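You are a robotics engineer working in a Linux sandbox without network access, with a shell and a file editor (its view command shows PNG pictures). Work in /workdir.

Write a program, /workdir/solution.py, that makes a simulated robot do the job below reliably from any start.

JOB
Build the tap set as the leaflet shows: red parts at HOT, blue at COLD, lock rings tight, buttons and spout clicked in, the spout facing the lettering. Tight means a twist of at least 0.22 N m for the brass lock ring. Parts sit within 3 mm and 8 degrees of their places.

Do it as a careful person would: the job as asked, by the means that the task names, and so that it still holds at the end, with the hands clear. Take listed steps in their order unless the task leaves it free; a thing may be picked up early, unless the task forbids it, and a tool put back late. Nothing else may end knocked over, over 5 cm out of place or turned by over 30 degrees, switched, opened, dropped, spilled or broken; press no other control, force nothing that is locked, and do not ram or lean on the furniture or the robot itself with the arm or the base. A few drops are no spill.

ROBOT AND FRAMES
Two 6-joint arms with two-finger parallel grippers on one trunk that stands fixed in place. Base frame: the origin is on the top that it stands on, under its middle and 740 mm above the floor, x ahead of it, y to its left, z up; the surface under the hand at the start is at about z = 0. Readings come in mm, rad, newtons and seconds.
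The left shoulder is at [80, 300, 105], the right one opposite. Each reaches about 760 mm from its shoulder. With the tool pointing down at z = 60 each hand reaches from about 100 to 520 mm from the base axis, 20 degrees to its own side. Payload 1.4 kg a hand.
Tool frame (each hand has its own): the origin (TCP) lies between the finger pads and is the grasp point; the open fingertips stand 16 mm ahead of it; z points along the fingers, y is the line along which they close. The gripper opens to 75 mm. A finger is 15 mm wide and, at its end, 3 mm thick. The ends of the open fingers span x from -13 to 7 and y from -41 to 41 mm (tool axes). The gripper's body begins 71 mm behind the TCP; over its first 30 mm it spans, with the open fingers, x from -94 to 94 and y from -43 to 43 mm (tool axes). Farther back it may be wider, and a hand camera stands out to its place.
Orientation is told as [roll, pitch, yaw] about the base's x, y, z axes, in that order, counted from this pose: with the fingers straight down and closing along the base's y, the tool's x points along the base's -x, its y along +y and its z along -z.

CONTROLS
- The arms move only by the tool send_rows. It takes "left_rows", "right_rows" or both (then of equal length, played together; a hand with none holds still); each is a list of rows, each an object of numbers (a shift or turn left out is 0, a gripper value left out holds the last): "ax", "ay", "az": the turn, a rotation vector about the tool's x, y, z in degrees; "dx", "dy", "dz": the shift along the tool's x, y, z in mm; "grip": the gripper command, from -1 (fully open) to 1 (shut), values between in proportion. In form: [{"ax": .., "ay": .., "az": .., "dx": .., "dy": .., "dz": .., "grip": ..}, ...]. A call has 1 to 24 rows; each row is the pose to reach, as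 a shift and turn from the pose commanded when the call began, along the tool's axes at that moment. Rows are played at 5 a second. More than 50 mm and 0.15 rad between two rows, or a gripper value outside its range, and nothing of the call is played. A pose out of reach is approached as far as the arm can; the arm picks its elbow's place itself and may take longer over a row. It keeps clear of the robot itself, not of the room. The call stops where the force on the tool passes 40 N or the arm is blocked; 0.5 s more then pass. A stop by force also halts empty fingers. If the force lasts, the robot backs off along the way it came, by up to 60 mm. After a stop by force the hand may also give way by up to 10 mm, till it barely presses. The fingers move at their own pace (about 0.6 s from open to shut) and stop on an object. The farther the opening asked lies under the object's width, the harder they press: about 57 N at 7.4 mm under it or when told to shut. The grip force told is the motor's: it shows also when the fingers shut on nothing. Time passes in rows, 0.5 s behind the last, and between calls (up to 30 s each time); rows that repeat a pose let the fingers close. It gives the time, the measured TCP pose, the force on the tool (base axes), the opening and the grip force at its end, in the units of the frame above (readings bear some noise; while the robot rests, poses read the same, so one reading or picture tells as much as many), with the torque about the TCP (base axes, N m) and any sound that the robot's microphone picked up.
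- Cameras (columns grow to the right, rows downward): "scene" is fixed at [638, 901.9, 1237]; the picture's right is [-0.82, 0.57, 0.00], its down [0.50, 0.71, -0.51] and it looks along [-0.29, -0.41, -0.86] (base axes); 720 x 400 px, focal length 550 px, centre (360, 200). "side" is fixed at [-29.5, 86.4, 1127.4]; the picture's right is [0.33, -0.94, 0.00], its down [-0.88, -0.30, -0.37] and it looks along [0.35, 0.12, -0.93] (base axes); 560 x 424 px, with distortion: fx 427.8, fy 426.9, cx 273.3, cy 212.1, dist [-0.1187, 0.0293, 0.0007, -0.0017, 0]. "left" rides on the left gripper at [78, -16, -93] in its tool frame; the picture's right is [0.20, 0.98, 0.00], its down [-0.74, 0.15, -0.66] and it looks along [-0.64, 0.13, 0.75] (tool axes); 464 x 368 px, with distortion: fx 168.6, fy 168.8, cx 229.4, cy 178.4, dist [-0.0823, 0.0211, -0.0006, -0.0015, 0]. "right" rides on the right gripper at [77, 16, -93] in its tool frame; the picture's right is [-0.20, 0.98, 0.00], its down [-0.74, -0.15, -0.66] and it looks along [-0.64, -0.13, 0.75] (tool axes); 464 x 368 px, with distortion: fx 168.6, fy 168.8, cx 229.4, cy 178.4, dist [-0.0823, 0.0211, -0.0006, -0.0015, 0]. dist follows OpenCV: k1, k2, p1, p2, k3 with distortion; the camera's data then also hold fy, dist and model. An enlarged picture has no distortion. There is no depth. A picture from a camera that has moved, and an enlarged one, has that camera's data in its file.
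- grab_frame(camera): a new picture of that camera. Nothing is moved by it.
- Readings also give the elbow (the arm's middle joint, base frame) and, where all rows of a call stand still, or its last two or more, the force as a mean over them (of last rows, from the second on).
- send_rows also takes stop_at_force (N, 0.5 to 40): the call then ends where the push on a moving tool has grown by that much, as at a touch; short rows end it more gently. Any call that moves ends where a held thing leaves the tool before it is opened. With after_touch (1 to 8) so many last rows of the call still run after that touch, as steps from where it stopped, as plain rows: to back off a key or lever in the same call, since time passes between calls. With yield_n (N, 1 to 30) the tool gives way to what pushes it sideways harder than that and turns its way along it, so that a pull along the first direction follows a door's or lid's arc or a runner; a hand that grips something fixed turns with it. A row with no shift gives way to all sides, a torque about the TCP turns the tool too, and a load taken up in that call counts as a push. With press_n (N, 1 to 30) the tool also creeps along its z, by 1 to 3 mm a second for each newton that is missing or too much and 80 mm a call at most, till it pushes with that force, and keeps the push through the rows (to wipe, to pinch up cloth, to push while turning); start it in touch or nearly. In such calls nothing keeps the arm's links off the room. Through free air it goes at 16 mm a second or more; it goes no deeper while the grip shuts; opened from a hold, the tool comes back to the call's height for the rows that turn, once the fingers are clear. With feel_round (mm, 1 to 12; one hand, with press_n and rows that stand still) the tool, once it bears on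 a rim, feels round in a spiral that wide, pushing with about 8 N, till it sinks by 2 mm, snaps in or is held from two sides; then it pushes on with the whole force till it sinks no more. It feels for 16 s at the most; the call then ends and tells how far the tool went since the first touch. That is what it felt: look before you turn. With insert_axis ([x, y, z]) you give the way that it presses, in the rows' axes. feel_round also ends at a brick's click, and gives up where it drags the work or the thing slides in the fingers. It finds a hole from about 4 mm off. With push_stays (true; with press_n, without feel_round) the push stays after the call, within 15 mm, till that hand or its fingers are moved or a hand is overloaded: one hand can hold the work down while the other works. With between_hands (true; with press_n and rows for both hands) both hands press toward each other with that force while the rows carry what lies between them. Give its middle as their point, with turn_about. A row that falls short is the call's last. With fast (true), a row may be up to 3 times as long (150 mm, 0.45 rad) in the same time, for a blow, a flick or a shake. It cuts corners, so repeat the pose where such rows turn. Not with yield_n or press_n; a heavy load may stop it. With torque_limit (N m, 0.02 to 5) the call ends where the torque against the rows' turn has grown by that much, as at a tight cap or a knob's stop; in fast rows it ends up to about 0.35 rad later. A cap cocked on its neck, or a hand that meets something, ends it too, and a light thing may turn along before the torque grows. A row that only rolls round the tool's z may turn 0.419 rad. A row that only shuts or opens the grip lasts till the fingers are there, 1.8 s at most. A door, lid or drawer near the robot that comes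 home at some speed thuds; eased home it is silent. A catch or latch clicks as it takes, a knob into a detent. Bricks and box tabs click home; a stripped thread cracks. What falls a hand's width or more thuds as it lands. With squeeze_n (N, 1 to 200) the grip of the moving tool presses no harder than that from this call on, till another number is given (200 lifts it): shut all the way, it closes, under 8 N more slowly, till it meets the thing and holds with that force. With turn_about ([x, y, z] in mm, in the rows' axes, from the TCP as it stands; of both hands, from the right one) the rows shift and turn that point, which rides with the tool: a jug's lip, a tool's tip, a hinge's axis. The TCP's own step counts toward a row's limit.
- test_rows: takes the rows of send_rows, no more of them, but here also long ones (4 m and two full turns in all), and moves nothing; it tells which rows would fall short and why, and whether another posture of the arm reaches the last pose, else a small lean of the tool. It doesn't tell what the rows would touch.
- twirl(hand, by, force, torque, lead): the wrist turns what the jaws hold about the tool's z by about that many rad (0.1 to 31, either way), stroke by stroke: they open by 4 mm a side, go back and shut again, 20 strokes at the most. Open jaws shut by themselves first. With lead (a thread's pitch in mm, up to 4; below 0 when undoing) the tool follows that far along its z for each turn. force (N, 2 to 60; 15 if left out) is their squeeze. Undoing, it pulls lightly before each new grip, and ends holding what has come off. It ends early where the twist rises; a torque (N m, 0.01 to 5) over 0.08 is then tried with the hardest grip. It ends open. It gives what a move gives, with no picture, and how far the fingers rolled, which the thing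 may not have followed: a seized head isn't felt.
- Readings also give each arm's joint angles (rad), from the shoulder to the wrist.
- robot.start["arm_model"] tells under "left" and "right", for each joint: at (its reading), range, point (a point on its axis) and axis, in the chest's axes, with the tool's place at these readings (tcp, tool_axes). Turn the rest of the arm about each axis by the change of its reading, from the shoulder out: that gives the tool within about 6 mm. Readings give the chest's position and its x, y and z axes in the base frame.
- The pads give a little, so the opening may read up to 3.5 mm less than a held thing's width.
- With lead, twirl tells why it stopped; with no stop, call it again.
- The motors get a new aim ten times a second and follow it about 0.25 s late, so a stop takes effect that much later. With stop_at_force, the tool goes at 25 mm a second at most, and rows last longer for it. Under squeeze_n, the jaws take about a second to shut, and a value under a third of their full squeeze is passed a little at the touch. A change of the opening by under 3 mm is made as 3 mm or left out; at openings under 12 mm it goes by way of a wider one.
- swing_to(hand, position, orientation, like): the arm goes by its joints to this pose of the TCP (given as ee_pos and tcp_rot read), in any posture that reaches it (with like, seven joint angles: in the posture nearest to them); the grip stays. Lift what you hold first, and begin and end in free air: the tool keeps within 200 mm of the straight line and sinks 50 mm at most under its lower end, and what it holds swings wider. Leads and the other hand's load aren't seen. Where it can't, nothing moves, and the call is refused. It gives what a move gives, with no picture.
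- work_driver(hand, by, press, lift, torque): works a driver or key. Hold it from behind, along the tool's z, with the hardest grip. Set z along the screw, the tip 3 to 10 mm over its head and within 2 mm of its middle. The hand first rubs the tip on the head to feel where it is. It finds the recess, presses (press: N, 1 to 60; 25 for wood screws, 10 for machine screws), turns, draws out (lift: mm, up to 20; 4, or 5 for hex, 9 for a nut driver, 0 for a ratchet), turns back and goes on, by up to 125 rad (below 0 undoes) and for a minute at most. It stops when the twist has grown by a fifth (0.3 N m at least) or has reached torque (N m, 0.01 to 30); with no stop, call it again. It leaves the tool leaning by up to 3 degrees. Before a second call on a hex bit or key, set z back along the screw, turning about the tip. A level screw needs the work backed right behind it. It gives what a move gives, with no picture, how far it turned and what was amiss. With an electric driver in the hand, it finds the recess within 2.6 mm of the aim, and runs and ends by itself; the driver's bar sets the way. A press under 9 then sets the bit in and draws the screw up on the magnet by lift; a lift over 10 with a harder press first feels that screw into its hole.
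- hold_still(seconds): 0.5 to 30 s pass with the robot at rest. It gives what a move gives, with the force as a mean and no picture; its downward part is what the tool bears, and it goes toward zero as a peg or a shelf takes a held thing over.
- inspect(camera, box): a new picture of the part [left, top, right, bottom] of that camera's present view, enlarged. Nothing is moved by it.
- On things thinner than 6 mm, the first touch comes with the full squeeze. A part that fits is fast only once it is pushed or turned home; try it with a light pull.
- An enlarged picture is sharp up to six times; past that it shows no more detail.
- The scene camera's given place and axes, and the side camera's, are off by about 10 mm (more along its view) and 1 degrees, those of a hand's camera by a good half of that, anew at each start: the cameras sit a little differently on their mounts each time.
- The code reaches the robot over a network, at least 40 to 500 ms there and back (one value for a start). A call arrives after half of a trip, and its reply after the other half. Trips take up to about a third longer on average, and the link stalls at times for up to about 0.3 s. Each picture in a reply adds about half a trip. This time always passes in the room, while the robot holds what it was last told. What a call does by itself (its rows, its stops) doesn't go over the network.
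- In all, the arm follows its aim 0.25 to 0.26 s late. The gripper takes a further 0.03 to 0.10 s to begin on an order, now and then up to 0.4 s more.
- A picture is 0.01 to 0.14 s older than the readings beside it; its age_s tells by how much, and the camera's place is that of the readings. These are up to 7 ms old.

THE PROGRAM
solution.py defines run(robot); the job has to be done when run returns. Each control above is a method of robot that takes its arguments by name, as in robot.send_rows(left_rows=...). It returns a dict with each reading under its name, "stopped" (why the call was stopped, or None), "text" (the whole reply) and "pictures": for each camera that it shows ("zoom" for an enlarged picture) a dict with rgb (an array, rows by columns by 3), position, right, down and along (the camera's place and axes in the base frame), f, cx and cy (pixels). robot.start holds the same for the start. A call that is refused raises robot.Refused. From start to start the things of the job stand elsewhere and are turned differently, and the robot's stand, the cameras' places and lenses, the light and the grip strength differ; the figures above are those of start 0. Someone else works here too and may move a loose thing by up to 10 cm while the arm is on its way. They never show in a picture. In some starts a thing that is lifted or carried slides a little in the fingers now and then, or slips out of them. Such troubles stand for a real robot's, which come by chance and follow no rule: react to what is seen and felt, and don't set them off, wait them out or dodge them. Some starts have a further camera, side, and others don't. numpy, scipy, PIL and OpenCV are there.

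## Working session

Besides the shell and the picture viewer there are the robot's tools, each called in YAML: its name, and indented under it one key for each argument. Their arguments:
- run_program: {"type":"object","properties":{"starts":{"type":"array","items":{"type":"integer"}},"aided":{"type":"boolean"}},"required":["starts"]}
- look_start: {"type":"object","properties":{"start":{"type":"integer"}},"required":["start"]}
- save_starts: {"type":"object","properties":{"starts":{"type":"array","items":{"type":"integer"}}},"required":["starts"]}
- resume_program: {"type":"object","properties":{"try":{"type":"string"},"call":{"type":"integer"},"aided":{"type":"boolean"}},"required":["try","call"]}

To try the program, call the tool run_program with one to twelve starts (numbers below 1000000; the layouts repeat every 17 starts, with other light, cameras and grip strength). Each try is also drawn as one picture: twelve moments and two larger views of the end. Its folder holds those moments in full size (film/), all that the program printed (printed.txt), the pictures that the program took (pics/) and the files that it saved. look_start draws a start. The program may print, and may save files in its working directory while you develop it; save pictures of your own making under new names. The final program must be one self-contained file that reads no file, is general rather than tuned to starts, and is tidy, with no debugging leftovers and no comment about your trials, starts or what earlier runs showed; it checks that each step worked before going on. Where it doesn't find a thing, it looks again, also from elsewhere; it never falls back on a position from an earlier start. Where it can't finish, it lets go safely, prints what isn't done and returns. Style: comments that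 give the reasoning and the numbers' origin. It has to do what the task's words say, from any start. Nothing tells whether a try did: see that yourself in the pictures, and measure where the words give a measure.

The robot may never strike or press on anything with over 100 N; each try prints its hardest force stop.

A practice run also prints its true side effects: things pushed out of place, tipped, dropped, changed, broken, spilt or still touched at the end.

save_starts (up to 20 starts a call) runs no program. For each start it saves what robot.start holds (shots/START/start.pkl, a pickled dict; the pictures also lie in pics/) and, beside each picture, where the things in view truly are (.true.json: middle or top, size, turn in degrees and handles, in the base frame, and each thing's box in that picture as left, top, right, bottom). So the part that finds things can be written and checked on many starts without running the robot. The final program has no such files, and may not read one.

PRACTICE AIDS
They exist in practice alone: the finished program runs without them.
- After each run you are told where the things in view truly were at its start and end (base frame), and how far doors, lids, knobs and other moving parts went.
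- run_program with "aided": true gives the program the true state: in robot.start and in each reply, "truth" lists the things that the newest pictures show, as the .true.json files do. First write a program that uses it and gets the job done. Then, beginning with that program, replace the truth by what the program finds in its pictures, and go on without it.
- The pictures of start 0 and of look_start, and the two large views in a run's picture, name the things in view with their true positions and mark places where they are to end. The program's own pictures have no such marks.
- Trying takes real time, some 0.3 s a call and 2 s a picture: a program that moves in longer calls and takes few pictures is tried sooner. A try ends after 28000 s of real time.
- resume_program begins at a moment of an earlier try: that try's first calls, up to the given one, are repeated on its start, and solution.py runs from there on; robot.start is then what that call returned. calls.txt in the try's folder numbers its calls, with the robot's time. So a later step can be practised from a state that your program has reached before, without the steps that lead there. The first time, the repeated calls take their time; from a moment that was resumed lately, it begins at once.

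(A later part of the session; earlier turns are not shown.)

```bash
cd /workdir && cat src/b_shapes.py src/b_things.py src/c_fit.py
```

```text
# ----------------------------------------------------------------------------------------------
# Shapes
# ----------------------------------------------------------------------------------------------

TABLE, CREAM, WOOD, BRASS, GOLD, CHROME, RED, BLUE, DARK = range(9)


class Shape:
    """A surface of quadrilaterals, made of skins. A skin is a stack of rings of corners, each ring
    counterclockwise seen from the next, with the material of each band between two rings."""

    def __init__(self, *skins):
        self.skins = skins
        quads, materials, ends, sides = [], [], [], []
        for rings, paint in skins:
            after = np.roll(rings, -1, axis=1)
            index = sum(map(len, quads)) + np.arange(rings[1:, :, 0].size).reshape(len(rings) - 1, -1)
            quads.append(np.stack([rings[:-1], after[:-1], after[1:], rings[1:]], axis=2).reshape(-1, 4, 3))
            materials.append(np.repeat(np.broadcast_to(paint, len(index)), index.shape[1]))
            ends += [np.stack(pair, axis=2).reshape(-1, 2, 3) for pair in ((rings[1:-1], after[1:-1]), (rings[:-1], rings[1:]))]
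            sides += [np.stack(pair, axis=2).reshape(-1, 2) for pair in ((index[:-1], index[1:]), (np.roll(index, 1, axis=1), index))]
        self.quads, self.materials, self.ends, self.sides = map(np.concatenate, (quads, materials, ends, sides))
        across = np.cross(self.quads[:, 2] - self.quads[:, 0], self.quads[:, 3] - self.quads[:, 1])
        self.areas, self.normals, self.middles = norm(across, axis=1) / 2, unit(across), self.quads.mean(axis=1)
        one, other = self.sides.T
        self.sharp = (angle(self.normals[one], self.normals[other]) > 28) | (self.materials[one] != self.materials[other])
        self.sharp &= (self.materials[one] != DARK) | (self.materials[other] != DARK)      # these creases do not show
        corners = self.quads.reshape(-1, 3)
        self.low, self.high = corners.min(axis=0), corners.max(axis=0)
        self.middle, self.radius = (self.low + self.high) / 2, norm(self.high - self.low) / 2

    def __add__(self, other):
        return Shape(*self.skins, *other.skins)

    def moved(self, T):
        order = 1 if np.linalg.det(T) > 0 else -1
        return Shape(*((carry(T, rings[:, ::order]), paint) for rings, paint in self.skins))

    def facing(self, eye):
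        return np.sum((eye - self.middles) * self.normals, axis=1) > 0

    def hides(self, eye, points):
        """Which points lie behind the surface, seen from the eye."""
        hidden = np.zeros(len(points), bool)
        rays = points - eye
        rays = rays - 0.6 * unit(rays)      # a point must not be hidden by the face that it lies on
        near = norm(np.cross(unit(rays), self.middle - eye), axis=1) < self.radius
        quads = self.quads[self.facing(eye)] - eye
        if near.any() and len(quads):
            # A ray meets a face where it is a sum of the rays to its corners with no negative share.
            walls = np.cross(np.roll(quads, -1, axis=1), quads)
            within = np.all(walls.astype(np.float32) @ rays[near].T.astype(np.float32) >= 0, axis=1)
            normals = self.normals[self.facing(eye)]
            behind = normals @ rays[near].T < np.sum(normals * quads.mean(axis=1), axis=1)[:, None]
            hidden[near] = np.any(within & behind, axis=0)
        return hidden

    def edges(self, eye, spacing):
        """Marks on the outline and the creases in sight: the number of the edge and the place along it."""
        front = self.facing(eye)[self.sides]
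        chosen = np.flatnonzero((front[:, 0] != front[:, 1]) | (front[:, 0] & self.sharp))
        a, b = np.moveaxis(self.ends[chosen], 1, 0)
        lengths = norm(np.cross(b - a, unit(a - eye)), axis=1)
        total = np.cumsum(lengths)
        places = np.arange(spacing / 2, total[-1], spacing)
        k = np.searchsorted(total, places)
        numbers, along = chosen[k], 1 - (total[k] - places) / lengths[k]
        seen = ~self.hides(eye, self.marks(numbers, along)[0])
        return numbers[seen], along[seen]

    def marks(self, numbers, along):
        a, b = np.moveaxis(self.ends[numbers], 1, 0)
        return a + (b - a) * along[:, None], unit(b - a)

    def scatter(self, count):
        """Points spread evenly over the surface, with the number of the face that each lies on."""
        total = np.cumsum(self.areas)
        faces = np.searchsorted(total, (np.arange(count) + 0.5) * total[-1] / count)
        u, v = (np.arange(count)[:, None] * [0.7549, 0.5698] % 1).T[..., None]      # an even 2-D sequence
        a, b, c, d = np.moveaxis(self.quads[faces], 1, 0)
        return (a + (b - a) * u) * (1 - v) + (d + (c - d) * u) * v, faces


def lathe(outline, paint, corners=40):
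    """A turned body, from its (radius, height) outline drawn upward on the outside."""
    a = np.arange(corners) * 2 * np.pi / corners
    r, z = np.array(outline, float).T[..., None]
    return Shape((np.stack([r * np.cos(a), r * np.sin(a), z + 0 * a], axis=-1), paint))


def prism(sections, paint):
    """A body with flat sides, from its (x from, x to, y from, y to, z) sections, closed at both ends."""
    rings = [[(x0, y0, z), (x1, y0, z), (x1, y1, z), (x0, y1, z)] for x0, x1, y0, y1, z in sections]
    caps = [np.tile(np.mean(ring, axis=0), (4, 1)) for ring in (rings[0], rings[-1])]
    return Shape((np.array([caps[0], *rings, caps[1]], float), paint))


def block(x0, x1, y0, y1, z0, z1, paint):
    return prism([(x0, x1, y0, y1, z0), (x0, x1, y0, y1, z1)], paint)
# The finger's sections from its root to its tip, for the finger on the +y side with its pad at y = 0.
FINGER = [(-92, 9, 3.2, 29, -66), (-92, 8.2, 2.8, 25, -58), (-62, 7.8, 2.5, 22.6, -55), (-25.8, 7.4, -0.4, 6.3, -15.2),
          (-7.1, 7.7, -0.4, 1.75, 9.7), (-4, 5.5, -0.4, 1.7, 11.7)]
TIP = 14.0      # the fingers touch a table this far ahead of the TCP, a little beyond what is seen of them
MIRROR = np.diag([1.0, -1.0, 1.0, 1.0])
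BODY = block(-92, 12, -43, 43, -130, -68, DARK)
CAMERA = block(64, 100, -32, 32, -120, -82, DARK)
WRIST = block(-90, 2, -45, 45, -215, -130, DARK)
LIMB = lathe([(0, -50), (55, -50), (55, 300), (0, 300)], DARK, 12)


@functools.lru_cache(64)
def fingers(opening, sections=len(FINGER)):
    finger = prism(FINGER[-sections:], DARK).moved(shift(y=opening / 2))
    return finger + finger.moved(MIRROR)


def hand_parts(hand, opening):
    return [(fingers(round(opening, 1)), hand), (BODY, hand)]


# The deck's frame: the origin on its top at the middle seat, x away from the lettering, y toward HOT.
DECK_HEIGHT, SEAT_HEIGHT, SEAT_PITCH = 56.3, 13.0, 100.0
SEAT = lathe([(9.5, 0), (13.55, 0), (13.55, SEAT_HEIGHT), (9.5, SEAT_HEIGHT), (9.5, 0)], BRASS)
DECK = (block(-58.1, 49.5, -159.8, 159.8, -17.4, 0, CREAM) + block(-58.1, 49.5, -159.8, -142, -DECK_HEIGHT, -17.4, CREAM)
        + block(-58.1, 49.5, 142, 159.8, -DECK_HEIGHT, -17.4, CREAM)
        + SEAT.moved(shift(y=-SEAT_PITCH)) + SEAT + SEAT.moved(shift(y=SEAT_PITCH)))


def valve_shape(colour):
    body = [(0, 0), (8.1, 0), (8.9, 0.8), (8.9, 7.9), (8.9, 22), (12.5, 22), (12.5, 25), (7, 25), (7, 31.9), (5, 34), (5, 44), (0, 44)]
    return (lathe(body, [colour] * 3 + [BRASS] * 4 + [colour] * 2 + [BRASS] * 2, 32)
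            + prism([(-3.5, 3.5, -3.5, 3.5, 44), (-3.5, 3.5, -3.5, 3.5, 63.8), (-2.6, 2.6, -2.6, 2.6, 66.3)], BRASS)
            + lathe([(2.6, 66.3), (2.6, 75.2), (1.8, 76), (0, 76)], BRASS, 16))


def handle_shape():
    shape = lathe([(5, 0), (10.1, 0), (10.1, 5), (13.8, 7.3), (16.6, 12.3), (16.7, 16.8), (14.8, 22.1), (9, 22.6), (6, 22.6)], GOLD, 32)
    shape += Shape((np.array([[(-k, -k, z), (k, -k, z), (k, k, z), (-k, k, z)] for k, z in ((6, 22.6), (3.75, 22.6), (3.75, 0), (6, 0))], float), GOLD))
    arm = lathe([(3.9, 13), (5.6, 24), (4.5, 27), (0, 28.3)], CHROME, 16).moved(shift(z=14.8) @ turn('y', 90))
    return sum((arm.moved(turn('z', a)) for a in (0, 90, 180, 270)), shape)


SPOUT_RISE, SPOUT_BEND, SPOUT_ARC = 81.7, 39.5, 148.3


def along_spout(degrees):
    """The frame on the spout's tube this far round its bend, with z along the tube."""
    return shift(x=-SPOUT_BEND, z=SPOUT_RISE) @ turn('y', -np.asarray(degrees, float)) @ shift(x=SPOUT_BEND)


def spout_shape():
    spigot = [(0, 0), (7.7, 0)] + [(8.9, z) for z in (1.2, 6.2, 7.8, 13.2, 14.8, 21)]      # with two rubber rings
    foot = lathe(spigot + [(16.3, 21), (16.3, 23), (10.5, 27), (10.5, SPOUT_RISE)], [BRASS] * 3 + [DARK, BRASS] * 2 + [CHROME] * 4, 24)
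    bend = Shape((carry(along_spout(np.linspace(0, SPOUT_ARC, 15)), carry(turn('z', np.arange(24) * 15), [(10.5, 0, 0)])[:, 0]), CHROME))
    return foot + bend + lathe([(10.5, 0), (12, 0), (12, 14.3), (0, 14.3)], GOLD, 24).moved(along_spout(SPOUT_ARC))


def across(z, turns=36):
    """Pinches across a part's axis at this height: frames whose y is the line along which fingers close."""
    return shift(z=z) @ turn('z', np.arange(turns) * 360 / turns)


# The tool's poses in the part's frame before and after the fingers shut, their openings then, and a cost.
Grips = collections.namedtuple('Grips', 'before after openings widths costs')


class Kind:
    """A kind of thing. Its frame has the origin in the middle of its underside, and z up as it is fitted.

    period: the turn about z after which it looks the same, 0 for a round one.
    pinches: where it can be taken, as (frames, width, cost).
    rests: the ways in which it lies still on a table, as (tilt about x, turn about its own z); the usual one first.
    over, home: its height above the deck while it is aimed, and once it is fitted.
    proud: how far above home it may stand when it has entered its seat but is not yet pushed in.
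    """

    def __init__(self, name, shape, period, pinches=(), rests=((0, 0),), over=0.0, home=0.0, proud=2.5):
        self.name, self.shape, self.period, self.pinches = name, shape, period, pinches
        self.over, self.home, self.proud = over, home, proud
        self.rests = [self.grounded(turn('x', x) @ turn('z', z) @ shift(*-shape.middle)) for x, z in rests]
        self.turns = turn('z', np.arange(0, 360, period if 0 < period < 360 else 10))

    def grounded(self, pose):
        """This pose, raised or lowered till the thing touches the table."""
        return shift(z=-lowest(pose, self.shape.quads[:, 0])) @ pose

    def seen_resting(self, pose, eye, level):
        """This pose, moved along the line of sight, which a picture tells least, till it rests at this level."""
        way = carry(pose, self.shape.middle) - eye
        return shift(*way * (level + self.grounded(pose)[2, 3] - pose[2, 3]) / way[2]) @ pose

    def falls(self):
        """For each whole degree of tilt at which the part may be let go on the table, the tilt at which it comes
        to rest: it rolls the way in which its weight sinks. It is let go up to 4 degrees off, so the worst counts."""
        tilts, corners = np.arange(181), self.shape.quads[:, 0] - cloud(self.shape, 1.2).mean(axis=0)
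        heights, ends = -lowest(turn('x', tilts) @ turn('z', 45), corners), np.minimum(tilts + 4, 180)
        for _ in tilts:
            around = np.clip(ends + [[-1], [0], [1]], 0, 180)
            ends = around[heights[around].argmin(axis=0), tilts]
        return ends

    def grips(self):
        """All grips that take the part at a pinch and touch it nowhere else. The tips reach 2 to 11 mm past the
        pinch and may be 4 mm off its middle, to get at a part that is hemmed in; a deep bite in the middle is
        safest. As a last resort, one finger of the wide open hand draws a squat, round part to the other."""
        pitch, bite, aside = np.array(list(itertools.product(np.arange(-180, 180, 7.5), (2, 5, 8, 11), (-4, 0, 4)))).T
        points, found = cloud(self.shape, self.shape.radius / 12), []
        heights, backs, outsides = np.array([(z, x, y) for x, _, _, y, z in FINGER]).T
        for frames, width, cost in self.pinches:
            far = (75 - width) / 2 - 6
            for frame in frames:
                tools = frame @ turn('y', -pitch) @ DOWN @ shift(x=aside, z=bite - TIP)
                x, y, z = np.moveaxis(carry(inv(tools), points), -1, 0)
                beside = (np.abs(y) > width / 2 + 1) & (np.abs(y) < opening_for(width) / 2 + np.interp(z, heights, outsides) + 2)
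                fouled = beside & (z < TIP + 1) & (x < 10) & (x > np.interp(z, heights, backs) - 2) | (z < heights[0] + 6)
                free = ~fouled.any(axis=1)
                for drawn in (0, -far, far) if self.period == 0 and far > 8 else (0,):
                    found.append(np.broadcast_arrays(opening_for(width + 2 * abs(drawn)), width, drawn, (cost + 2.5 * (11 - bite) + 7 * np.abs(aside))[free]) + (tools[free],))
        openings, widths, drawn, costs, tools = map(np.concatenate, zip(*found))
        return Grips(tools @ shift(y=drawn), tools, openings, widths, costs + 60 * (drawn != 0))


ANY_WAY_UP = (0, 0), (90, 0), (180, 0)


def opening_for(width):
    return np.minimum(np.round(width + 16), 75)


# The valve's top pin ends 68 mm above the deck, so parts that go over it are aimed from a little higher.
RED_VALVE, BLUE_VALVE = VALVES = tuple(Kind(name + ' valve', valve_shape(colour), 90, [(across(56, 4), 7, 0), (across(61, 4), 7, 20)], ((0, 0), (80.3, 0), (101.2, 0)), over=24, home=-8.3)
                         for name, colour in (('red', RED), ('blue', BLUE)))
RING = Kind('lock ring', lathe([(16, 0), (17.8, 0), (18, 15), (17, 16), (7.6, 16), (7.6, 13), (14, 13), (14, 0), (16, 0)], BRASS), 0,
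            [(across(9), 36, 0)], ANY_WAY_UP, over=76, home=9.2)
BELL = Kind('bell cover', lathe([(23, 0), (27, 0), (27, 2.9), (22.4, 5.9), (22.5, 22), (20.8, 27.5), (18.7, 32.3), (16.4, 35), (13.4, 36.7),
                                 (5.5, 38), (5.5, 35.5), (12, 34.5), (15, 32.8), (17, 30.5), (19.5, 24), (20, 0), (23, 0)], CHROME), 0, [(across(19), 45, 0), (across(1.5, 12), 54, 40)], ((0, 0), (103, 0), (180, 0)), over=76)
HANDLE = Kind('cross handle', handle_shape(), 90, [(across(15.5, 4), 56.6, 0), (turn('z', 45) @ across(15.5, 4), 33.4, 20)], ((0, 0), (53, 45), (180, 0)), over=76, home=38)
RED_BUTTON, BLUE_BUTTON = BUTTONS = tuple(Kind(name + ' button', lathe([(0, 0), (8.5, 0), (8.5, 11), (7.2, 12.5), (0, 12.5)], colour, 32), 0,
                                [(across(8), 17, 0)], ANY_WAY_UP, over=76, home=60, proud=4.5) for name, colour in (('red', RED), ('blue', BLUE)))
COLLAR = Kind('collar', lathe([(20, 0), (27, 0), (27, 8.9), (18.9, 14), (14.05, 14), (14.05, 0), (20, 0)], GOLD), 0, [(across(6.5), 54, 0)], ANY_WAY_UP, over=36)
SPOUT = Kind('spout', spout_shape(), 360,
             [(across(z, 24), 21, 0) for z in (55, 75)] + [(along_spout(a) @ across(0, 24), 21, a / 4) for a in range(15, 140, 20)],
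             rests=((93, 0), (-93, 0)), over=26, home=-8, proud=14)
# Before it is pushed home, the spout stands a little higher and leans to its nozzle as far as the seat lets it.
LOOSE_SPOUT = shift(z=SPOUT.home + 12) @ turn('y', -3.6) @ shift(z=-11)
BLOCK = Kind('block', block(-35, 35, -100, 100, 0, 26, WOOD), 180)
HOLE_FLOOR = 5.0      # mm over the table, in the block's holes
LEAFLET = Kind('leaflet', prism([(-210, 210, -96.5, 96, 0), (-210, 210, 90, 96.5, 265)], CREAM), 360)


class Thing:
    def __init__(self, kind, pose):
        self.kind, self.shape, self.pose, self.fitted = kind, kind.shape, pose, False

    def move_to(self, seen):
        """Take the place and turn of this pose, but stay on the same support: a picture tells heights worst."""
        self.pose = shift(z=self.pose[2, 3] - self.kind.grounded(self.pose)[2, 3]) @ self.kind.grounded(seen)

    @property
    def middle(self):
        return carry(self.pose, self.shape.middle)
# ----------------------------------------------------------------------------------------------
# Fitting a shape to the edges in pictures
# ----------------------------------------------------------------------------------------------

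GOOD_FIT = 0.42      # the share of a shape's edges that a right fit finds is 0.5 to 0.8, a wrong one mostly under 0.35
RANDOM = np.random.default_rng(0)


def slopes(view):
    """The picture's change along its columns and rows, in lightness and two colour channels."""
    if not hasattr(view, 'slopes'):
        lab = cv2.cvtColor(view.rgb.astype(np.float32) / 255, cv2.COLOR_RGB2Lab)
        lab = cv2.GaussianBlur(lab, (0, 0), 0.9)
        view.slopes = [cv2.Sobel(lab, cv2.CV_32F, dx, 1 - dx, ksize=3) / 8 for dx in (1, 0)]
        view.grain = np.median(norm(view.slopes[0][::3, ::3], axis=-1))
    return view.slopes


def sample(image, pixels):
    flat = pixels.reshape(-1, 1, 2).astype(np.float32)
    parts = [cv2.remap(image, flat[k:k + 30000], None, cv2.INTER_LINEAR) for k in range(0, len(flat), 30000)]
    return np.concatenate(parts).reshape(pixels.shape[:-1] + image.shape[2:])


def look_up(view, image, pixels, *layer):
    column, row = np.moveaxis(np.clip(np.round(pixels), 0, view.size - 1).astype(int), -1, 0)
    return image[(*layer, row, column)]


def contrast(view, pixels, normals):
    """From 0 to 1: how clearly an edge with this normal runs through these pixels (None: through each)."""
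    gx, gy = (g if pixels is None else sample(g, pixels) for g in slopes(view))
    nx, ny = normals[..., :1], normals[..., 1:]
    across, along = (np.sqrt(np.einsum('...i,...i', g, g)) for g in (gx * nx + gy * ny, gy * nx - gx * ny))
    clear = np.maximum(across - along - 1.5 * view.grain, 0)
    return clear / (clear + 2.0), across      # 2 Lab units a pixel: a weak but plain edge


def in_sight(view, points, others):
    """Which points lie in the picture and behind none of the others, given as (shape, pose)."""
    seen = view.inside(view.project(points))
    for shape, pose in others:
        back = inv(pose)
        seen[seen] = ~shape.hides(carry(back, view.eye), carry(back, points[seen]))
    return seen


def edge_normals(view, points, tangents):
    pixels = view.project(points)
    t = unit(view.project(points + 0.1 * tangents) - pixels)
    return pixels, np.stack([-t[..., 1], t[..., 0]], axis=-1)


class Marks:
    """A shape's edges as one view should show them, and the picture's edges near each of them."""

    def __init__(self, shape, pose, view, reach, others=()):
        self.view = view
        spacing = max(2.5 / view.scale(carry(pose, shape.middle)), shape.radius / 45)
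        numbers, along = shape.edges(carry(inv(pose), view.eye), spacing)
        seen = in_sight(view, carry(pose, shape.marks(numbers, along)[0]), others)
        self.numbers, self.along, self.spacing = numbers[seen], along[seen], spacing
        self.points, tangents = shape.marks(self.numbers, self.along)
        world = carry(pose, self.points)
        self.pixels, self.normals = edge_normals(view, world, tangents @ pose[:3, :3].T)
        self.scale = view.focal[0] / ((world - view.eye) @ view.pose[:3, 2])      # pixels a millimetre
        self.spread = np.hypot(reach * self.scale, 0.6)[:, None]
        self.offsets = self.strength = np.zeros((0, 1))
        if seen.any():
            span = min(3 * self.spread.max(), 40.0)
            steps = np.arange(-span, span, 0.7)
            clear, slope = contrast(view, self.pixels[:, None] + steps[:, None] * self.normals[:, None], self.normals[:, None])
            a, b, c = slope[:, :-2], slope[:, 1:-1], slope[:, 2:]
            self.offsets = steps[1:-1] + 0.7 * np.clip((a - c) / np.minimum(2 * (a - 2 * b + c), -1e-6), -0.5, 0.5)
            self.strength = np.where((b > a) & (b >= c), clear[:, 1:-1], 0)

    def moves(self, pose, points=None):
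        """How far each mark crosses its edge, in pixels, when the shape takes this pose."""
        world = carry(pose, self.points if points is None else points)
        return np.sum((self.view.project(world) - self.pixels) * self.normals, axis=-1)

    def match(self, moves):
        """For each mark the mean offset of the edges near it, and from 0 to 1 how sure that match is."""
        weights = self.strength * np.exp(-0.5 * ((self.offsets - moves[:, None]) / self.spread) ** 2)
        total = weights.sum(axis=1)
        return (weights * self.offsets).sum(axis=1) / (total + 1e-9), total / (total + 0.15)

    @property
    def weights(self):
        # Marks within some 3 mm share their errors: 0.1 mm of the shape and 0.4 pixels of the picture.
        return min(self.spacing / 3, 1) / ((0.1 * self.scale) ** 2 + 0.4 ** 2)


class Fit:
    """The pose in which a shape's edges lie on those of the pictures, near a guess.

    slack gives the guess's errors (3 mm and 3 degrees along the shape's own axes, or a 6 x 6 matrix of
    their inverse covariance); reaches the distances in mm over which edges are matched, pass by pass.
    """

    def __init__(self, shape, guess, views, slack, reaches=(1.5, 0.8, 0.4, 0.2), others=(), past_hand=True):
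        prior = np.diag(1 / np.square(slack)) if np.ndim(slack) == 1 else slack
        nudges = np.array([step(v) for v in 0.05 * np.eye(6)])
        self.pose = guess
        for reach in reaches:
            self.marks = [Marks(shape, self.pose, view, reach, [*others, *view.own() * past_hand]) for view in views]
            jacobians = [m.moves(self.pose @ nudges).T / 0.05 for m in self.marks]
            x, back = np.zeros(6), gap(self.pose, guess)
            for _ in range(6):
                self.information, pull, hits = np.zeros((6, 6)), prior @ back, []
                for m, J in zip(self.marks, jacobians):
                    offsets, sure = m.match(J @ x)
                    weighted = J.T * sure * m.weights
                    self.information += weighted @ J
                    pull += weighted @ offsets
                    hits.append(sure)
                x = np.linalg.solve(self.information + prior, pull)
            self.pose = self.pose @ step(x)
        hits = np.concatenate(hits)
        self.count, self.quality = len(hits), hits.sum() / (len(hits) + 5)
        self.errors = np.sqrt(np.diag(inv(self.information + prior)))


def edge_scores(shape, pose, offsets, view, tolerance, others=()):
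    """For each shift of the pose (mm, base axes): the mean contrast within a tolerance (mm) of its edges."""
    scale = view.scale(carry(pose, shape.middle))
    points, tangents = shape.marks(*shape.edges(carry(inv(pose), view.eye), max(3 / scale, shape.radius / 20)))
    seen = in_sight(view, carry(pose, points), others)
    points = carry(pose, points[seen])
    normals = edge_normals(view, points, tangents[seen] @ pose[:3, :3].T)[1]
    sectors = np.round(heading(normals) / 22.5).astype(int) % 8
    pixels = view.project(points + offsets[:, None])
    values = look_up(view, edge_maps(view, int(min(tolerance * scale, 12))), pixels, sectors) * view.inside(pixels)
    return values.sum(axis=1) / (len(points) + 5)


def best_fit(shape, guesses, offsets, view, slack, tolerance=0.8, others=(), tries=2):
    """The best of the fits that begin where the guesses, shifted by the offsets, meet the most edges."""
    found = []
    for guess in guesses:
        scores = edge_scores(shape, guess, offsets, view, tolerance, [*others, *view.own()])
        found.append((scores.max(), shift(*offsets[scores.argmax()]) @ guess))
    reaches = tolerance * np.array([1.6, 1.0, 0.6])
    starts = sorted(found, key=lambda pair: -pair[0])[:tries]
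    return max((Fit(shape, pose, [view], slack, (*reaches, 0.3, 0.2), others) for _, pose in starts), key=lambda fit: fit.quality)


def likeliest_fit(shape, guess, about, spread, view, others=()):
    """The best fit near a guess that may be off by a step of about this spread at the frame 'about'. Fits are
    begun at random, farther out if none is good; a pose that is less likely has to fit better."""
    to_shape = lever(inv(about) @ guess)
    slack, fits = inv(to_shape @ np.diag(spread) ** 2 @ to_shape.T), []

    def merit(fit):
        return fit.quality - 0.035 * norm(gap(about, fit.pose @ inv(guess) @ about) / spread)

    for width in (1.0, 2.0, 3.5):
        for size in np.linspace(0, width, int(20 + shape.radius)):
            start = about @ step(RANDOM.normal(size=6) * spread * size) @ inv(about) @ guess
            fits.append(Fit(shape, start, [view], slack, shape.radius ** 0.5 * np.array([0.35, 0.2, 0.1, 0.05]), others))
        if max(fits, key=merit).quality > GOOD_FIT + 0.13:
            break
    best = max(fits, key=merit)
    return Fit(shape, best.pose, [view], slack, (0.5, 0.3, 0.2), others)


def edge_maps(view, radius):
    """For eight directions of an edge, the best contrast within this many pixels."""
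    maps = view.__dict__.setdefault('edge_maps', {})
    if 0 not in maps:
        normals = turn('z', np.arange(8) * 22.5)[:, :2, 0].astype(np.float32)
        maps[0] = np.array([contrast(view, None, normal)[0] for normal in normals])
    if radius not in maps:
        disc = cv2.getStructuringElement(cv2.MORPH_ELLIPSE, (2 * radius + 1,) * 2)
        maps[radius] = np.array([cv2.dilate(m, disc) for m in maps[0]])
    return maps[radius]


def grid(*spans):
    """All combinations of the values from -extent to extent, for each (extent, spacing)."""
    return np.array(list(itertools.product(*(np.arange(-(e // s), e // s + 1) * s for e, s in spans))), float)
```

```bash
cd /workdir && cat src/d_colour.py src/e_room.py src/f_calib.py src/f_search.py
```

```text
# ----------------------------------------------------------------------------------------------
# Colours
# ----------------------------------------------------------------------------------------------

def tones(view):
    """Warmth (red against blue), greenness and lightness of each pixel. As logarithms, shade has no
    effect on the first two."""
    if not hasattr(view, 'tones'):
        r, g, b = np.moveaxis(np.log(cv2.GaussianBlur(view.rgb.astype(np.float32), (0, 0), 0.8) + 8), -1, 0)
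        view.tones = np.stack([r - b, g - (r + b) / 2, (r + g + b) / 3], axis=-1)
    return view.tones


def coloured(view, material):
    """The pixels that may show this material. Warmth and greenness are about 1.0 and -0.4 for red, -0.8
    and -0.1 for blue, 0.8 and 0.2 for brass, 0.4 and 0.14 for gold, and near 0 for the table and chrome."""
    warm, green, _ = np.moveaxis(tones(view), -1, 0)
    if material == RED:
        return (warm > 0.35) & (green < -0.14)
    if material == BLUE:
        return warm < -0.45
    if material in (BRASS, GOLD):
        return (warm > 0.22) & (green > 0.12 * warm)
    return (warm > 0.3) & (np.abs(green) < 0.15) if material == WOOD else np.abs(warm) < 0.35


def appearance(view, shape, pose, others):
    """How much of a shape's near side is in sight, and the share of the right colour on that one of its
    materials which has the least."""
    points, faces = shape.scatter(900)
    eye, materials = carry(inv(pose), view.eye), shape.materials[faces]
    near = (np.sum(unit(eye - points) * shape.normals[faces], axis=1) > 0.3) & ~shape.hides(eye, points)
    points = carry(pose, points)
    seen = near & in_sight(view, points, others)
    pixels = view.project(points)
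    picks = [(m, seen & (materials == m)) for m in set(materials) - {DARK}]
    shares = [look_up(view, coloured(view, m), pixels[pick]).mean() for m, pick in picks if pick.sum() > 4]
    return seen.sum() / near.sum(), min(shares, default=0.0)


def blobs(view, mask, z):
    """The patches of a mask: their middles (base frame) if they lie at height z, and their widths in mm."""
    count, labels, stats, middles = cv2.connectedComponentsWithStats(mask.astype(np.uint8))
    keep = (stats[:, cv2.CC_STAT_AREA] >= 6) & (np.arange(count) > 0)
    if not keep.any():
        return np.zeros((0, 3)), np.zeros(0)
    places = view.at_height(middles[keep], z)
    depth = (places - view.eye) @ view.pose[:3, 2]
    # Toward the picture's rim a pixel covers less of a thing than at its centre.
    areas = stats[keep, cv2.CC_STAT_AREA] * (depth / view.focal[0]) ** 2 * depth / norm(places - view.eye, axis=1)
    return places, np.sqrt(areas * 4 / np.pi)
# ----------------------------------------------------------------------------------------------
# Room to move
# ----------------------------------------------------------------------------------------------

@functools.lru_cache(64)
def cloud(shape, spacing):
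    return shape.scatter(int(shape.areas.sum() / spacing ** 2))[0]


def dense(shape, pose):
    return carry(pose, cloud(shape, 1.2 if shape.radius < 180 else 2.5))


@functools.lru_cache(64)
def hand_cloud(opening):
    """Points on the hand, densest at the fingertips, which come nearest to things."""
    corners = prism([*FINGER[:-1], (*FINGER[-2][:4], TIP)], DARK).skins[0][0][1:-1]
    rails = [np.linspace(a, b, n).reshape(-1, 3) for a, b, n in zip(corners[:-1], corners[1:], (1, 2, 6, 7, 2))]
    tip = np.linspace(corners[-2:, :2].reshape(-1, 3), corners[-2:, :1:-1].reshape(-1, 3), 2).reshape(-1, 3)
    finger = np.vstack([*rails, tip, corners.mean(axis=1)]) + [0, opening / 2, 0]
    # The bulky parts count 4 mm larger than they are, since they are farther from what the camera measures.
    bulk = [shape.middle + (shape.high - shape.low + 8) / 2 * grid((1, 0.5), (1, 0.5), (1, 1)) for shape in (BODY, CAMERA, WRIST)]
    return np.vstack([finger, finger * [1, -1, 1], *bulk])


class Heights:
    """The height of whatever stands at each place, for keeping clear of it."""

    CELL, CORNER, SIZE = 2.0, np.array([-300.0, -1100.0]), (650, 1100)

    def __init__(self, things, below=np.inf):
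        self.maps = {0: np.zeros(self.SIZE, np.float32)}
        for shape, pose in things:
            points = dense(shape, pose)
            points = points[points[:, 2] < below]
            np.maximum.at(self.maps[0], self.cells(points), points[:, 2].astype(np.float32))

    def cells(self, points):
        index = np.clip(((points[..., :2] - self.CORNER) / self.CELL).astype(int), 0, np.subtract(self.SIZE, 1))
        return index[..., 0], index[..., 1]

    def at(self, points, margin):
        """The greatest height within this margin of each point."""
        if margin not in self.maps:
            disc = cv2.getStructuringElement(cv2.MORPH_ELLIPSE, (2 * int(margin / self.CELL) + 1,) * 2)
            self.maps[margin] = cv2.dilate(self.maps[0], disc)
        return self.maps[margin][self.cells(points)]

    def clearance(self, poses, points, margin):
        """For each pose, how far the lowest of the points stays over what is within the margin."""
        placed = carry(poses, points)
        return np.min(placed[..., 2] - self.at(placed, margin), axis=-1)

    def shows(self, eyes, points):
        """Whether nothing stands between each eye and each point."""
        ways = unit(eyes[..., None, :] - points)
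        return np.all([self.at(p, 2) <= p[..., 2] + 2 for p in (points + ways * d for d in (8, 16, 28, 42, 60, 80, 110, 150))], axis=0)


class Cover:
    """What the known things hide in a view, in cells of 0.01 rad, with a rim of one cell for their errors."""

    def __init__(self, view, things):
        self.view, self.cell = view, view.focal[0] / 100
        self.depth = np.full((view.size[::-1] / self.cell).astype(int) + 1, 1e4, np.float32)
        points = np.vstack([dense(*thing) for thing in things])
        pixels = view.project(points)
        seen = view.inside(pixels, 0)
        np.minimum.at(self.depth, self.cells(pixels[seen]), norm(points[seen] - view.eye, axis=1).astype(np.float32))
        self.depth = cv2.erode(self.depth, np.ones((3, 3)))

    def cells(self, pixels):
        index = (np.clip(pixels, 0, self.view.size - 1) / self.cell).astype(int)
        return index[..., 1], index[..., 0]

    def shows(self, points, pixels):
        return self.view.inside(pixels) & (norm(points - self.view.eye, axis=-1) < self.depth[self.cells(pixels)] + 12)


def arm_depths(arm, poses, heights):
    """For each pose of the hand, how deep the arm's links (35 mm in radius) reach into what stands below them."""
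    bones = arm.bones(poses)
    return np.max(heights.at(bones, 36) + 35 - bones[..., 2], axis=-1)


def plan_route(arm, goal, heights, points):
    """True poses from where the arm is to the goal that keep these points (tool axes) and the arm well clear."""
    def depths(poses, margin):
        return np.maximum(-heights.clearance(poses, points, margin), arm_depths(arm, poses, heights))

    ends = np.array([arm.pose, goal])
    a, b = joints = arm.joints(ends)
    folded = arm.joints(arm.around(0, 200, 270, 35))
    shares = np.r_[0:1:6j, 1.08:1.92:13j, 2:3:6j]
    refused = []
    for boldness in (1, 2, 3):
        # Two waypoints: each end drawn some way toward a high, folded posture, and a little at random.
        draws = RANDOM.random((160, 2, 8))
        draws[0, :, :2] = 0
        vias = joints + draws[..., :1] * (folded - joints) * [0, 1, 1, 1, 0.7, 0]
        vias += boldness * draws[..., 1:2] * (draws[..., 2:] - 0.5) * [20, 30, 30, 30, 20, 0]
        vias[1:] = np.clip(vias[1:], *(arm.limits + [8, -8]).T)
        knots = np.concatenate([np.tile(a, (len(vias), 1, 1)), vias, np.tile(b, (len(vias), 1, 1))], axis=1)
        poses = arm.chain(np.maximum(1 - np.abs(shares[:, None] - np.arange(4)), 0) @ knots)[0]
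        lengths = norm(np.diff(carry(poses, [(0, 0, 0), (0, 0, -150)]), axis=1), axis=-1).mean(axis=-1)
        # The arm trails and cuts corners by up to 20 mm, and a part not yet seen may stand 76 mm high.
        lack = (np.maximum(depths(poses, 6) + 10, 0) + 0.15 * np.maximum(depths(poses, 24) + 10, 0) + 0.5 * np.maximum(5 - arm.room(poses), 0)
                + 0.03 * np.maximum(86 - lowest(poses, points), 0))
        costs = np.sum(lengths * (1 + (lack[:, 1:] + lack[:, :-1]) / 2), axis=1)
        ways = [np.concatenate([arm.joint_way(A, B) for A, B in zip(best[:-1], best[1:])]) for best in arm.chain(knots[np.argsort(costs)[:5]])[0]]
        ways = [way for way in ways if depths(way, 6).max() < max(depths(ends, 6).max() + 3, 0)]
        for way in ways:
            if arm.allows(way):
                return way
        refused += ways
    if refused:      # the robot then leaves out only what it must
        return refused[0]
    raise Trouble('the %s arm finds no free way' % arm.name)
# ----------------------------------------------------------------------------------------------
# Calibration
# ----------------------------------------------------------------------------------------------

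# Likely sizes of an arm's errors, in the order of Arm.set_errors: the camera's (from the robot's
# description), the motors' zeros (the wrist's are the largest), and the joints' give.
LIKELY_ERRORS = np.array([4, 4, 7, 0.6, 0.6, 0.6, 0.7, 0.4, 0.4, 3, 3, 3, 0.15, 0.15, 0.5, 0.7, 30, 30, 10, 0.7, 1.0])


def box_round(view, points, rim=12):
    """The smallest box of the picture's proportions that holds those of the points that are in view."""
    pixels = view.project(points)
    pixels = pixels[view.inside(pixels, -20)]
    if not len(pixels):
        raise Trouble('the place to look at is out of view')
    low, high = pixels.min(axis=0) - rim, pixels.max(axis=0) + rim
    half = view.size / 2 * np.clip(np.max((high - low) / view.size), 1 / 6, 0.95)      # sharp up to six times
    middle = np.clip((low + high) / 2, half, view.size - half)
    return np.r_[middle - half, middle + half]


def zoom_on(arm, shape, poses, margin):
    """An enlarged picture that holds a shape in any of these poses, with a margin in mm."""
    points = carry(poses, cloud(shape, shape.radius / 6)).reshape(-1, 1, 3)
    return arm.zoom(box_round(arm.lens(), (points + margin * np.vstack([np.eye(3), -np.eye(3)])).reshape(-1, 3), 6))


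class Calibration:
    """Finds the arms' errors and the deck's place from sightings of the fingertips and of the deck."""

    def __init__(self, arms):
        self.arms, self.deck, self.fingers, self.sightings = arms, None, {}, []

    def see_fingers(self, arm):
        tips = fingers(round(arm.opening, 1), 4)
        view = arm.zoom(box_round(arm.lens(), carry(arm.pose, cloud(fingers(round(arm.opening, 1), 3), 3.0)), 25))
        offsets = grid((16, 2), (16, 2), (28, 4)) @ view.pose[:3, :3].T      # four times the likely error
        found = offsets[np.argmax(edge_scores(tips, view.hand, offsets, view, 1.2))]
        fit = Fit(tips, shift(*found) @ view.hand, [view], [4, 4, 4, 0.7, 0.7, 0.7], past_hand=False)
        if fit.quality < 0.55:
            return False
        self.fingers[arm] = inv(view.pose) @ fit.pose
        self.solve()
        return True

    def add(self, view, fit):
        # Besides the fit's own error, the joints' play moves the deck by some 0.4 mm and 0.15 degrees.
        spread = inv(fit.information + 0.01 * np.eye(6)) * 4 + np.diag([0.4, 0.4, 0.4, 0.15, 0.15, 0.12]) ** 2
        self.sightings.append((view.arm, view.read, inv(view.pose) @ fit.pose, np.linalg.cholesky(inv(spread)).T))
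        if self.deck is None:
            self.deck = shift(*fit.pose[:2, 3], DECK_HEIGHT) @ turn('z', heading(fit.pose[:, 0]))
        self.solve()

    def solve(self):
        def misfit(x):
            deck = shift(x[0], x[1], DECK_HEIGHT) @ turn('z', x[2])
            parts = []
            for arm, errors in zip(self.arms, x[3:].reshape(2, -1)):
                arm.set_errors(errors)
                # However the motors are off, the fingertips start within some millimetres of their reading.
                parts += [errors / LIKELY_ERRORS, gap(arm.first, arm.true_pose(arm.first))[:3] / 5]
                if arm in self.fingers:
                    parts.append(gap(arm.mount @ self.fingers[arm], np.eye(4)) / [0.3, 0.3, 0.3, 0.4, 0.4, 0.4])
                own = [s[1:] for s in self.sightings if s[0] is arm]
                if own:
                    reads, seen, weights = map(np.array, zip(*own))
                    parts.append((weights @ gap(arm.true_pose(reads) @ arm.mount @ seen, deck)[..., None]).ravel())
            return np.concatenate(parts)

        place = np.zeros(3) if self.deck is None else np.r_[self.deck[:2, 3], heading(self.deck[:, 0])]
        self.result = least_squares(misfit, np.concatenate([place, *(arm.errors for arm in self.arms)]), loss='soft_l1', f_scale=2.0)
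        x = self.result.x
        misfit(x)
        if self.sightings:
            self.deck = shift(x[0], x[1], DECK_HEIGHT) @ turn('z', x[2])
# ----------------------------------------------------------------------------------------------
# Telling things in pictures
# ----------------------------------------------------------------------------------------------

def climb(score, poses, about, spread):
    """The best poses, best first, that random steps lead to from these. The steps turn about a point of the
    shape and shrink from the given spread; score(poses, size) is told their size, from 1 down."""
    scores = score(poses, 1.0)
    for kept, size in ((400, 1.0), (300, 0.8), (150, 0.6), (80, 0.45), (40, 0.3), (20, 0.2), (10, 0.12)):
        steps = RANDOM.normal(size=(kept, 6000 // kept, 6)) * spread * size
        steps[:, 0] = 0
        tried = poses[np.argsort(-scores)[:kept], None] @ shift(*about) @ step(steps) @ shift(*-np.array(about))
        scores = score(tried.reshape(-1, 4, 4), size).reshape(kept, -1)
        poses, scores = tried[np.arange(kept), scores.argmax(axis=1)], scores.max(axis=1)
    return poses[np.argsort(-scores)]


def deck_guesses(view):
    """Poses of the deck for any three brass patches that stand evenly in a row."""
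    places, widths = blobs(view, coloured(view, BRASS) & (tones(view)[..., 0] > 0.6), DECK_HEIGHT + 7)
    places = places[(widths > 16) & (widths < 42) & (norm(places - view.eye, axis=1) < 600)]
    for (a, b), c, half in itertools.product(itertools.combinations(places, 2), places, (90, 270)):
        if abs(norm(a - b) - 2 * SEAT_PITCH) < 40 and norm(c - (a + b) / 2) < 12:
            yield shift(*((a + b + c) / 3 - 7 * UP)) @ turn('z', heading(b - a) + half)


def lettering(view, deck):
    """Above 0 if the lettering in front of the outer seats is red toward the deck's +y and blue toward its -y."""
    marks, total = grid((8, 1), (12, 1), (0, 1)) + [-44, 0, 0], 0
    for side in (1, -1):
        pixels = view.project(carry(deck @ shift(y=side * SEAT_PITCH), marks))
        red, blue = (np.sum(look_up(view, coloured(view, colour), pixels) * view.inside(pixels)) for colour in (RED, BLUE))
        total += side * (red - blue)
    return total


def find_leaflet(covers, deck):
    """The leaflet stands behind the deck and is much lighter than the table: its pose and that contrast,
    from pairs of points just inside and outside its foot and the lower parts of its sides."""
    x, slope = np.linspace(-195, 195, 14), np.array([0, 0.575, 0.818])
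    pairs = [((u, -96.5, 0) + 9 * slope, (u, -106, 0)) for u in x]
    pairs += [((side * 201, -96.5, 0) + up * slope, (side * 219, -96.5, 0) + up * slope) for side in (-1, 1) for up in (15, 30, 45, 60, 75, 90)]

    def score(poses, size):
        points, total = carry(poses, np.reshape(pairs, (-1, 3))), 0
        for cover in covers:
            pixels = cover.view.project(points)
            light, seen = look_up(cover.view, tones(cover.view)[..., 2], pixels), cover.shows(points, pixels)
            total += np.mean(np.clip(light[:, ::2] - light[:, 1::2], -0.3, 0.3) * seen[:, ::2] * seen[:, 1::2], axis=1)
        return total / len(covers)

    x, y, yaw = RANDOM.uniform([140, -450, -130], [480, 450, -50], (30000, 3)).T
    best = climb(score, shift(deck[0, 3] + x, deck[1, 3] + y) @ turn('z', yaw), (0, -96.5, 0), [25, 5, 0, 0, 0, 2.5])[0]
    return best, score(best[None], 0)[0]


TUBE = np.concatenate([shift(z=[5, 14, 34, 47, 60, 73]), along_spout(np.arange(5, 145, 19)), along_spout(SPOUT_ARC) @ shift(z=[4, 10])])
TUBE_RADII = np.r_[8.9, 8.9, [10.5] * 12, 12, 12]


def spouts_on(view, ray, count=50000):
    """Poses of the spout with some part of its tube on this ray, lying flat or leaning on something."""
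    yaws, rolls = RANDOM.uniform(0, 360, (2, count))
    rolls = np.where(np.arange(count) % 3, rolls, rolls // 180 * 180 + RANDOM.normal(0, 8, count))
    poses = turn('z', yaws) @ turn('x', RANDOM.normal(90, 14, count)) @ turn('z', rolls)
    points = carry(poses, TUBE[:, :3, 3])
    anchors = points[np.arange(count), RANDOM.integers(len(TUBE), size=count)]
    heights = anchors[:, 2] - points[..., 2].min(axis=1) + 9 + RANDOM.exponential(4, count)
    return shift(*(view.on_ray(ray, heights) - anchors).T) @ poses


def spouts_in(holder, count=3000):
    """Poses of the spout standing in one of the block's three holes."""
    holes = shift(y=RANDOM.choice([-68, 0, 68], count), z=HOLE_FLOOR) @ turn('z', RANDOM.uniform(0, 360, count))
    return holder @ holes @ step(RANDOM.normal(size=(count, 6)) * [3, 3, 1, 2, 2, 0])


def find_spout(cover, heights, poses, spread=1.0):
    """The best poses of the spout near these, and the score of the first: edges along both sides of its
    tube, gold at both its ends, and none of it inside the table or another thing."""
    view = cover.view
    gold = coloured(view, GOLD).astype(np.float32)

    def score(poses, size):
        points = carry(poses, TUBE[:, :3, 3])
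        scale = view.scale(np.median(points[:, 8], axis=0))
        sight = unit(points - view.eye)
        aside = np.cross(TUBE[:, :3, 2] @ np.swapaxes(poses[:, :3, :3], 1, 2), sight)
        one, other = (view.project(points + side * TUBE_RADII[:, None] * unit(aside)) for side in (1, -1))
        sectors, middles = np.round(heading(one - other) / 22.5).astype(int) % 8, (one + other) / 2
        maps, seen = edge_maps(view, int(min(3.5 * size * scale + 0.5, 12))), cover.shows(points, middles)
        a, b = look_up(view, maps, one, sectors), look_up(view, maps, other, sectors)
        colour = np.where(seen, look_up(view, cv2.GaussianBlur(gold, (0, 0), (2 + 3 * size) * scale), middles), 0.25)
        # Seen end-on, or with one leg behind the other, several places on the tube would claim the same pixels.
        edges = np.mean(np.where(seen, (a + b + np.minimum(a, b)) / 3, 0.15) * norm(aside, axis=-1), axis=1)
        apart = np.clip(np.abs(np.sum(poses[:, :3, 1] * sight[:, 8], axis=1)) / 0.3, 0.5, 1)
        floors = heights.at(points, 0) * (np.arange(len(TUBE)) > 1)      # the spigot may stand in a hole
        free = points[..., 2] - floors - TUBE_RADII
        misplaced = 0.08 * np.clip(-free - 5, 0, 15).mean(axis=1) + 0.01 * np.maximum(free.min(axis=1) - 8, 0)
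        return apart * (edges + 0.3 * colour[:, [0, 1, -2, -1]].mean(axis=1)) - 0.1 * colour[:, 3:-3].mean(axis=1) - misplaced

    poses = climb(score, poses, SPOUT.shape.middle, spread * np.array([4, 6, 4, 6, 4, 6]))
    return poses, score(poses[:1], 0.12)[0]


def refit_spout(cover, heights, guess, others):
    """The best fit of the spout within some 10 mm and 10 degrees of a guess."""
    about = shift(*SPOUT.shape.middle)
    poses = find_spout(cover, heights, guess @ about @ step(RANDOM.normal(size=(8000, 6)) * 5) @ inv(about), 0.6)[0]
    return max((Fit(SPOUT.shape, pose, [cover.view], [4] * 6, (2, 1.2, 0.7, 0.4), others) for pose in poses[:3]), key=lambda fit: fit.quality)


def find_resting(kind, rest, view, ray, level, others, span=21.0):
    """The best fit of a thing that rests in this way on a surface, with its middle near this ray."""
    place = view.on_ray(ray, level + carry(rest, kind.shape.middle)[2])
    period = kind.period if abs(rest[2, 2]) > 0.99 else 360
    guesses = shift(*place[:2], level) @ turn('z', np.arange(0, period or 1, 6 if kind is BLOCK else 10)) @ rest
    stride = span / 14
    tilt = 1.0 if rest[2, 2] > 0.99 else 4.0
    return best_fit(kind.shape, guesses, grid((span, stride), (span, stride), (0, 1)), view, [3, 3, 3, tilt, tilt, 5], 0.8 * stride, others)
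```

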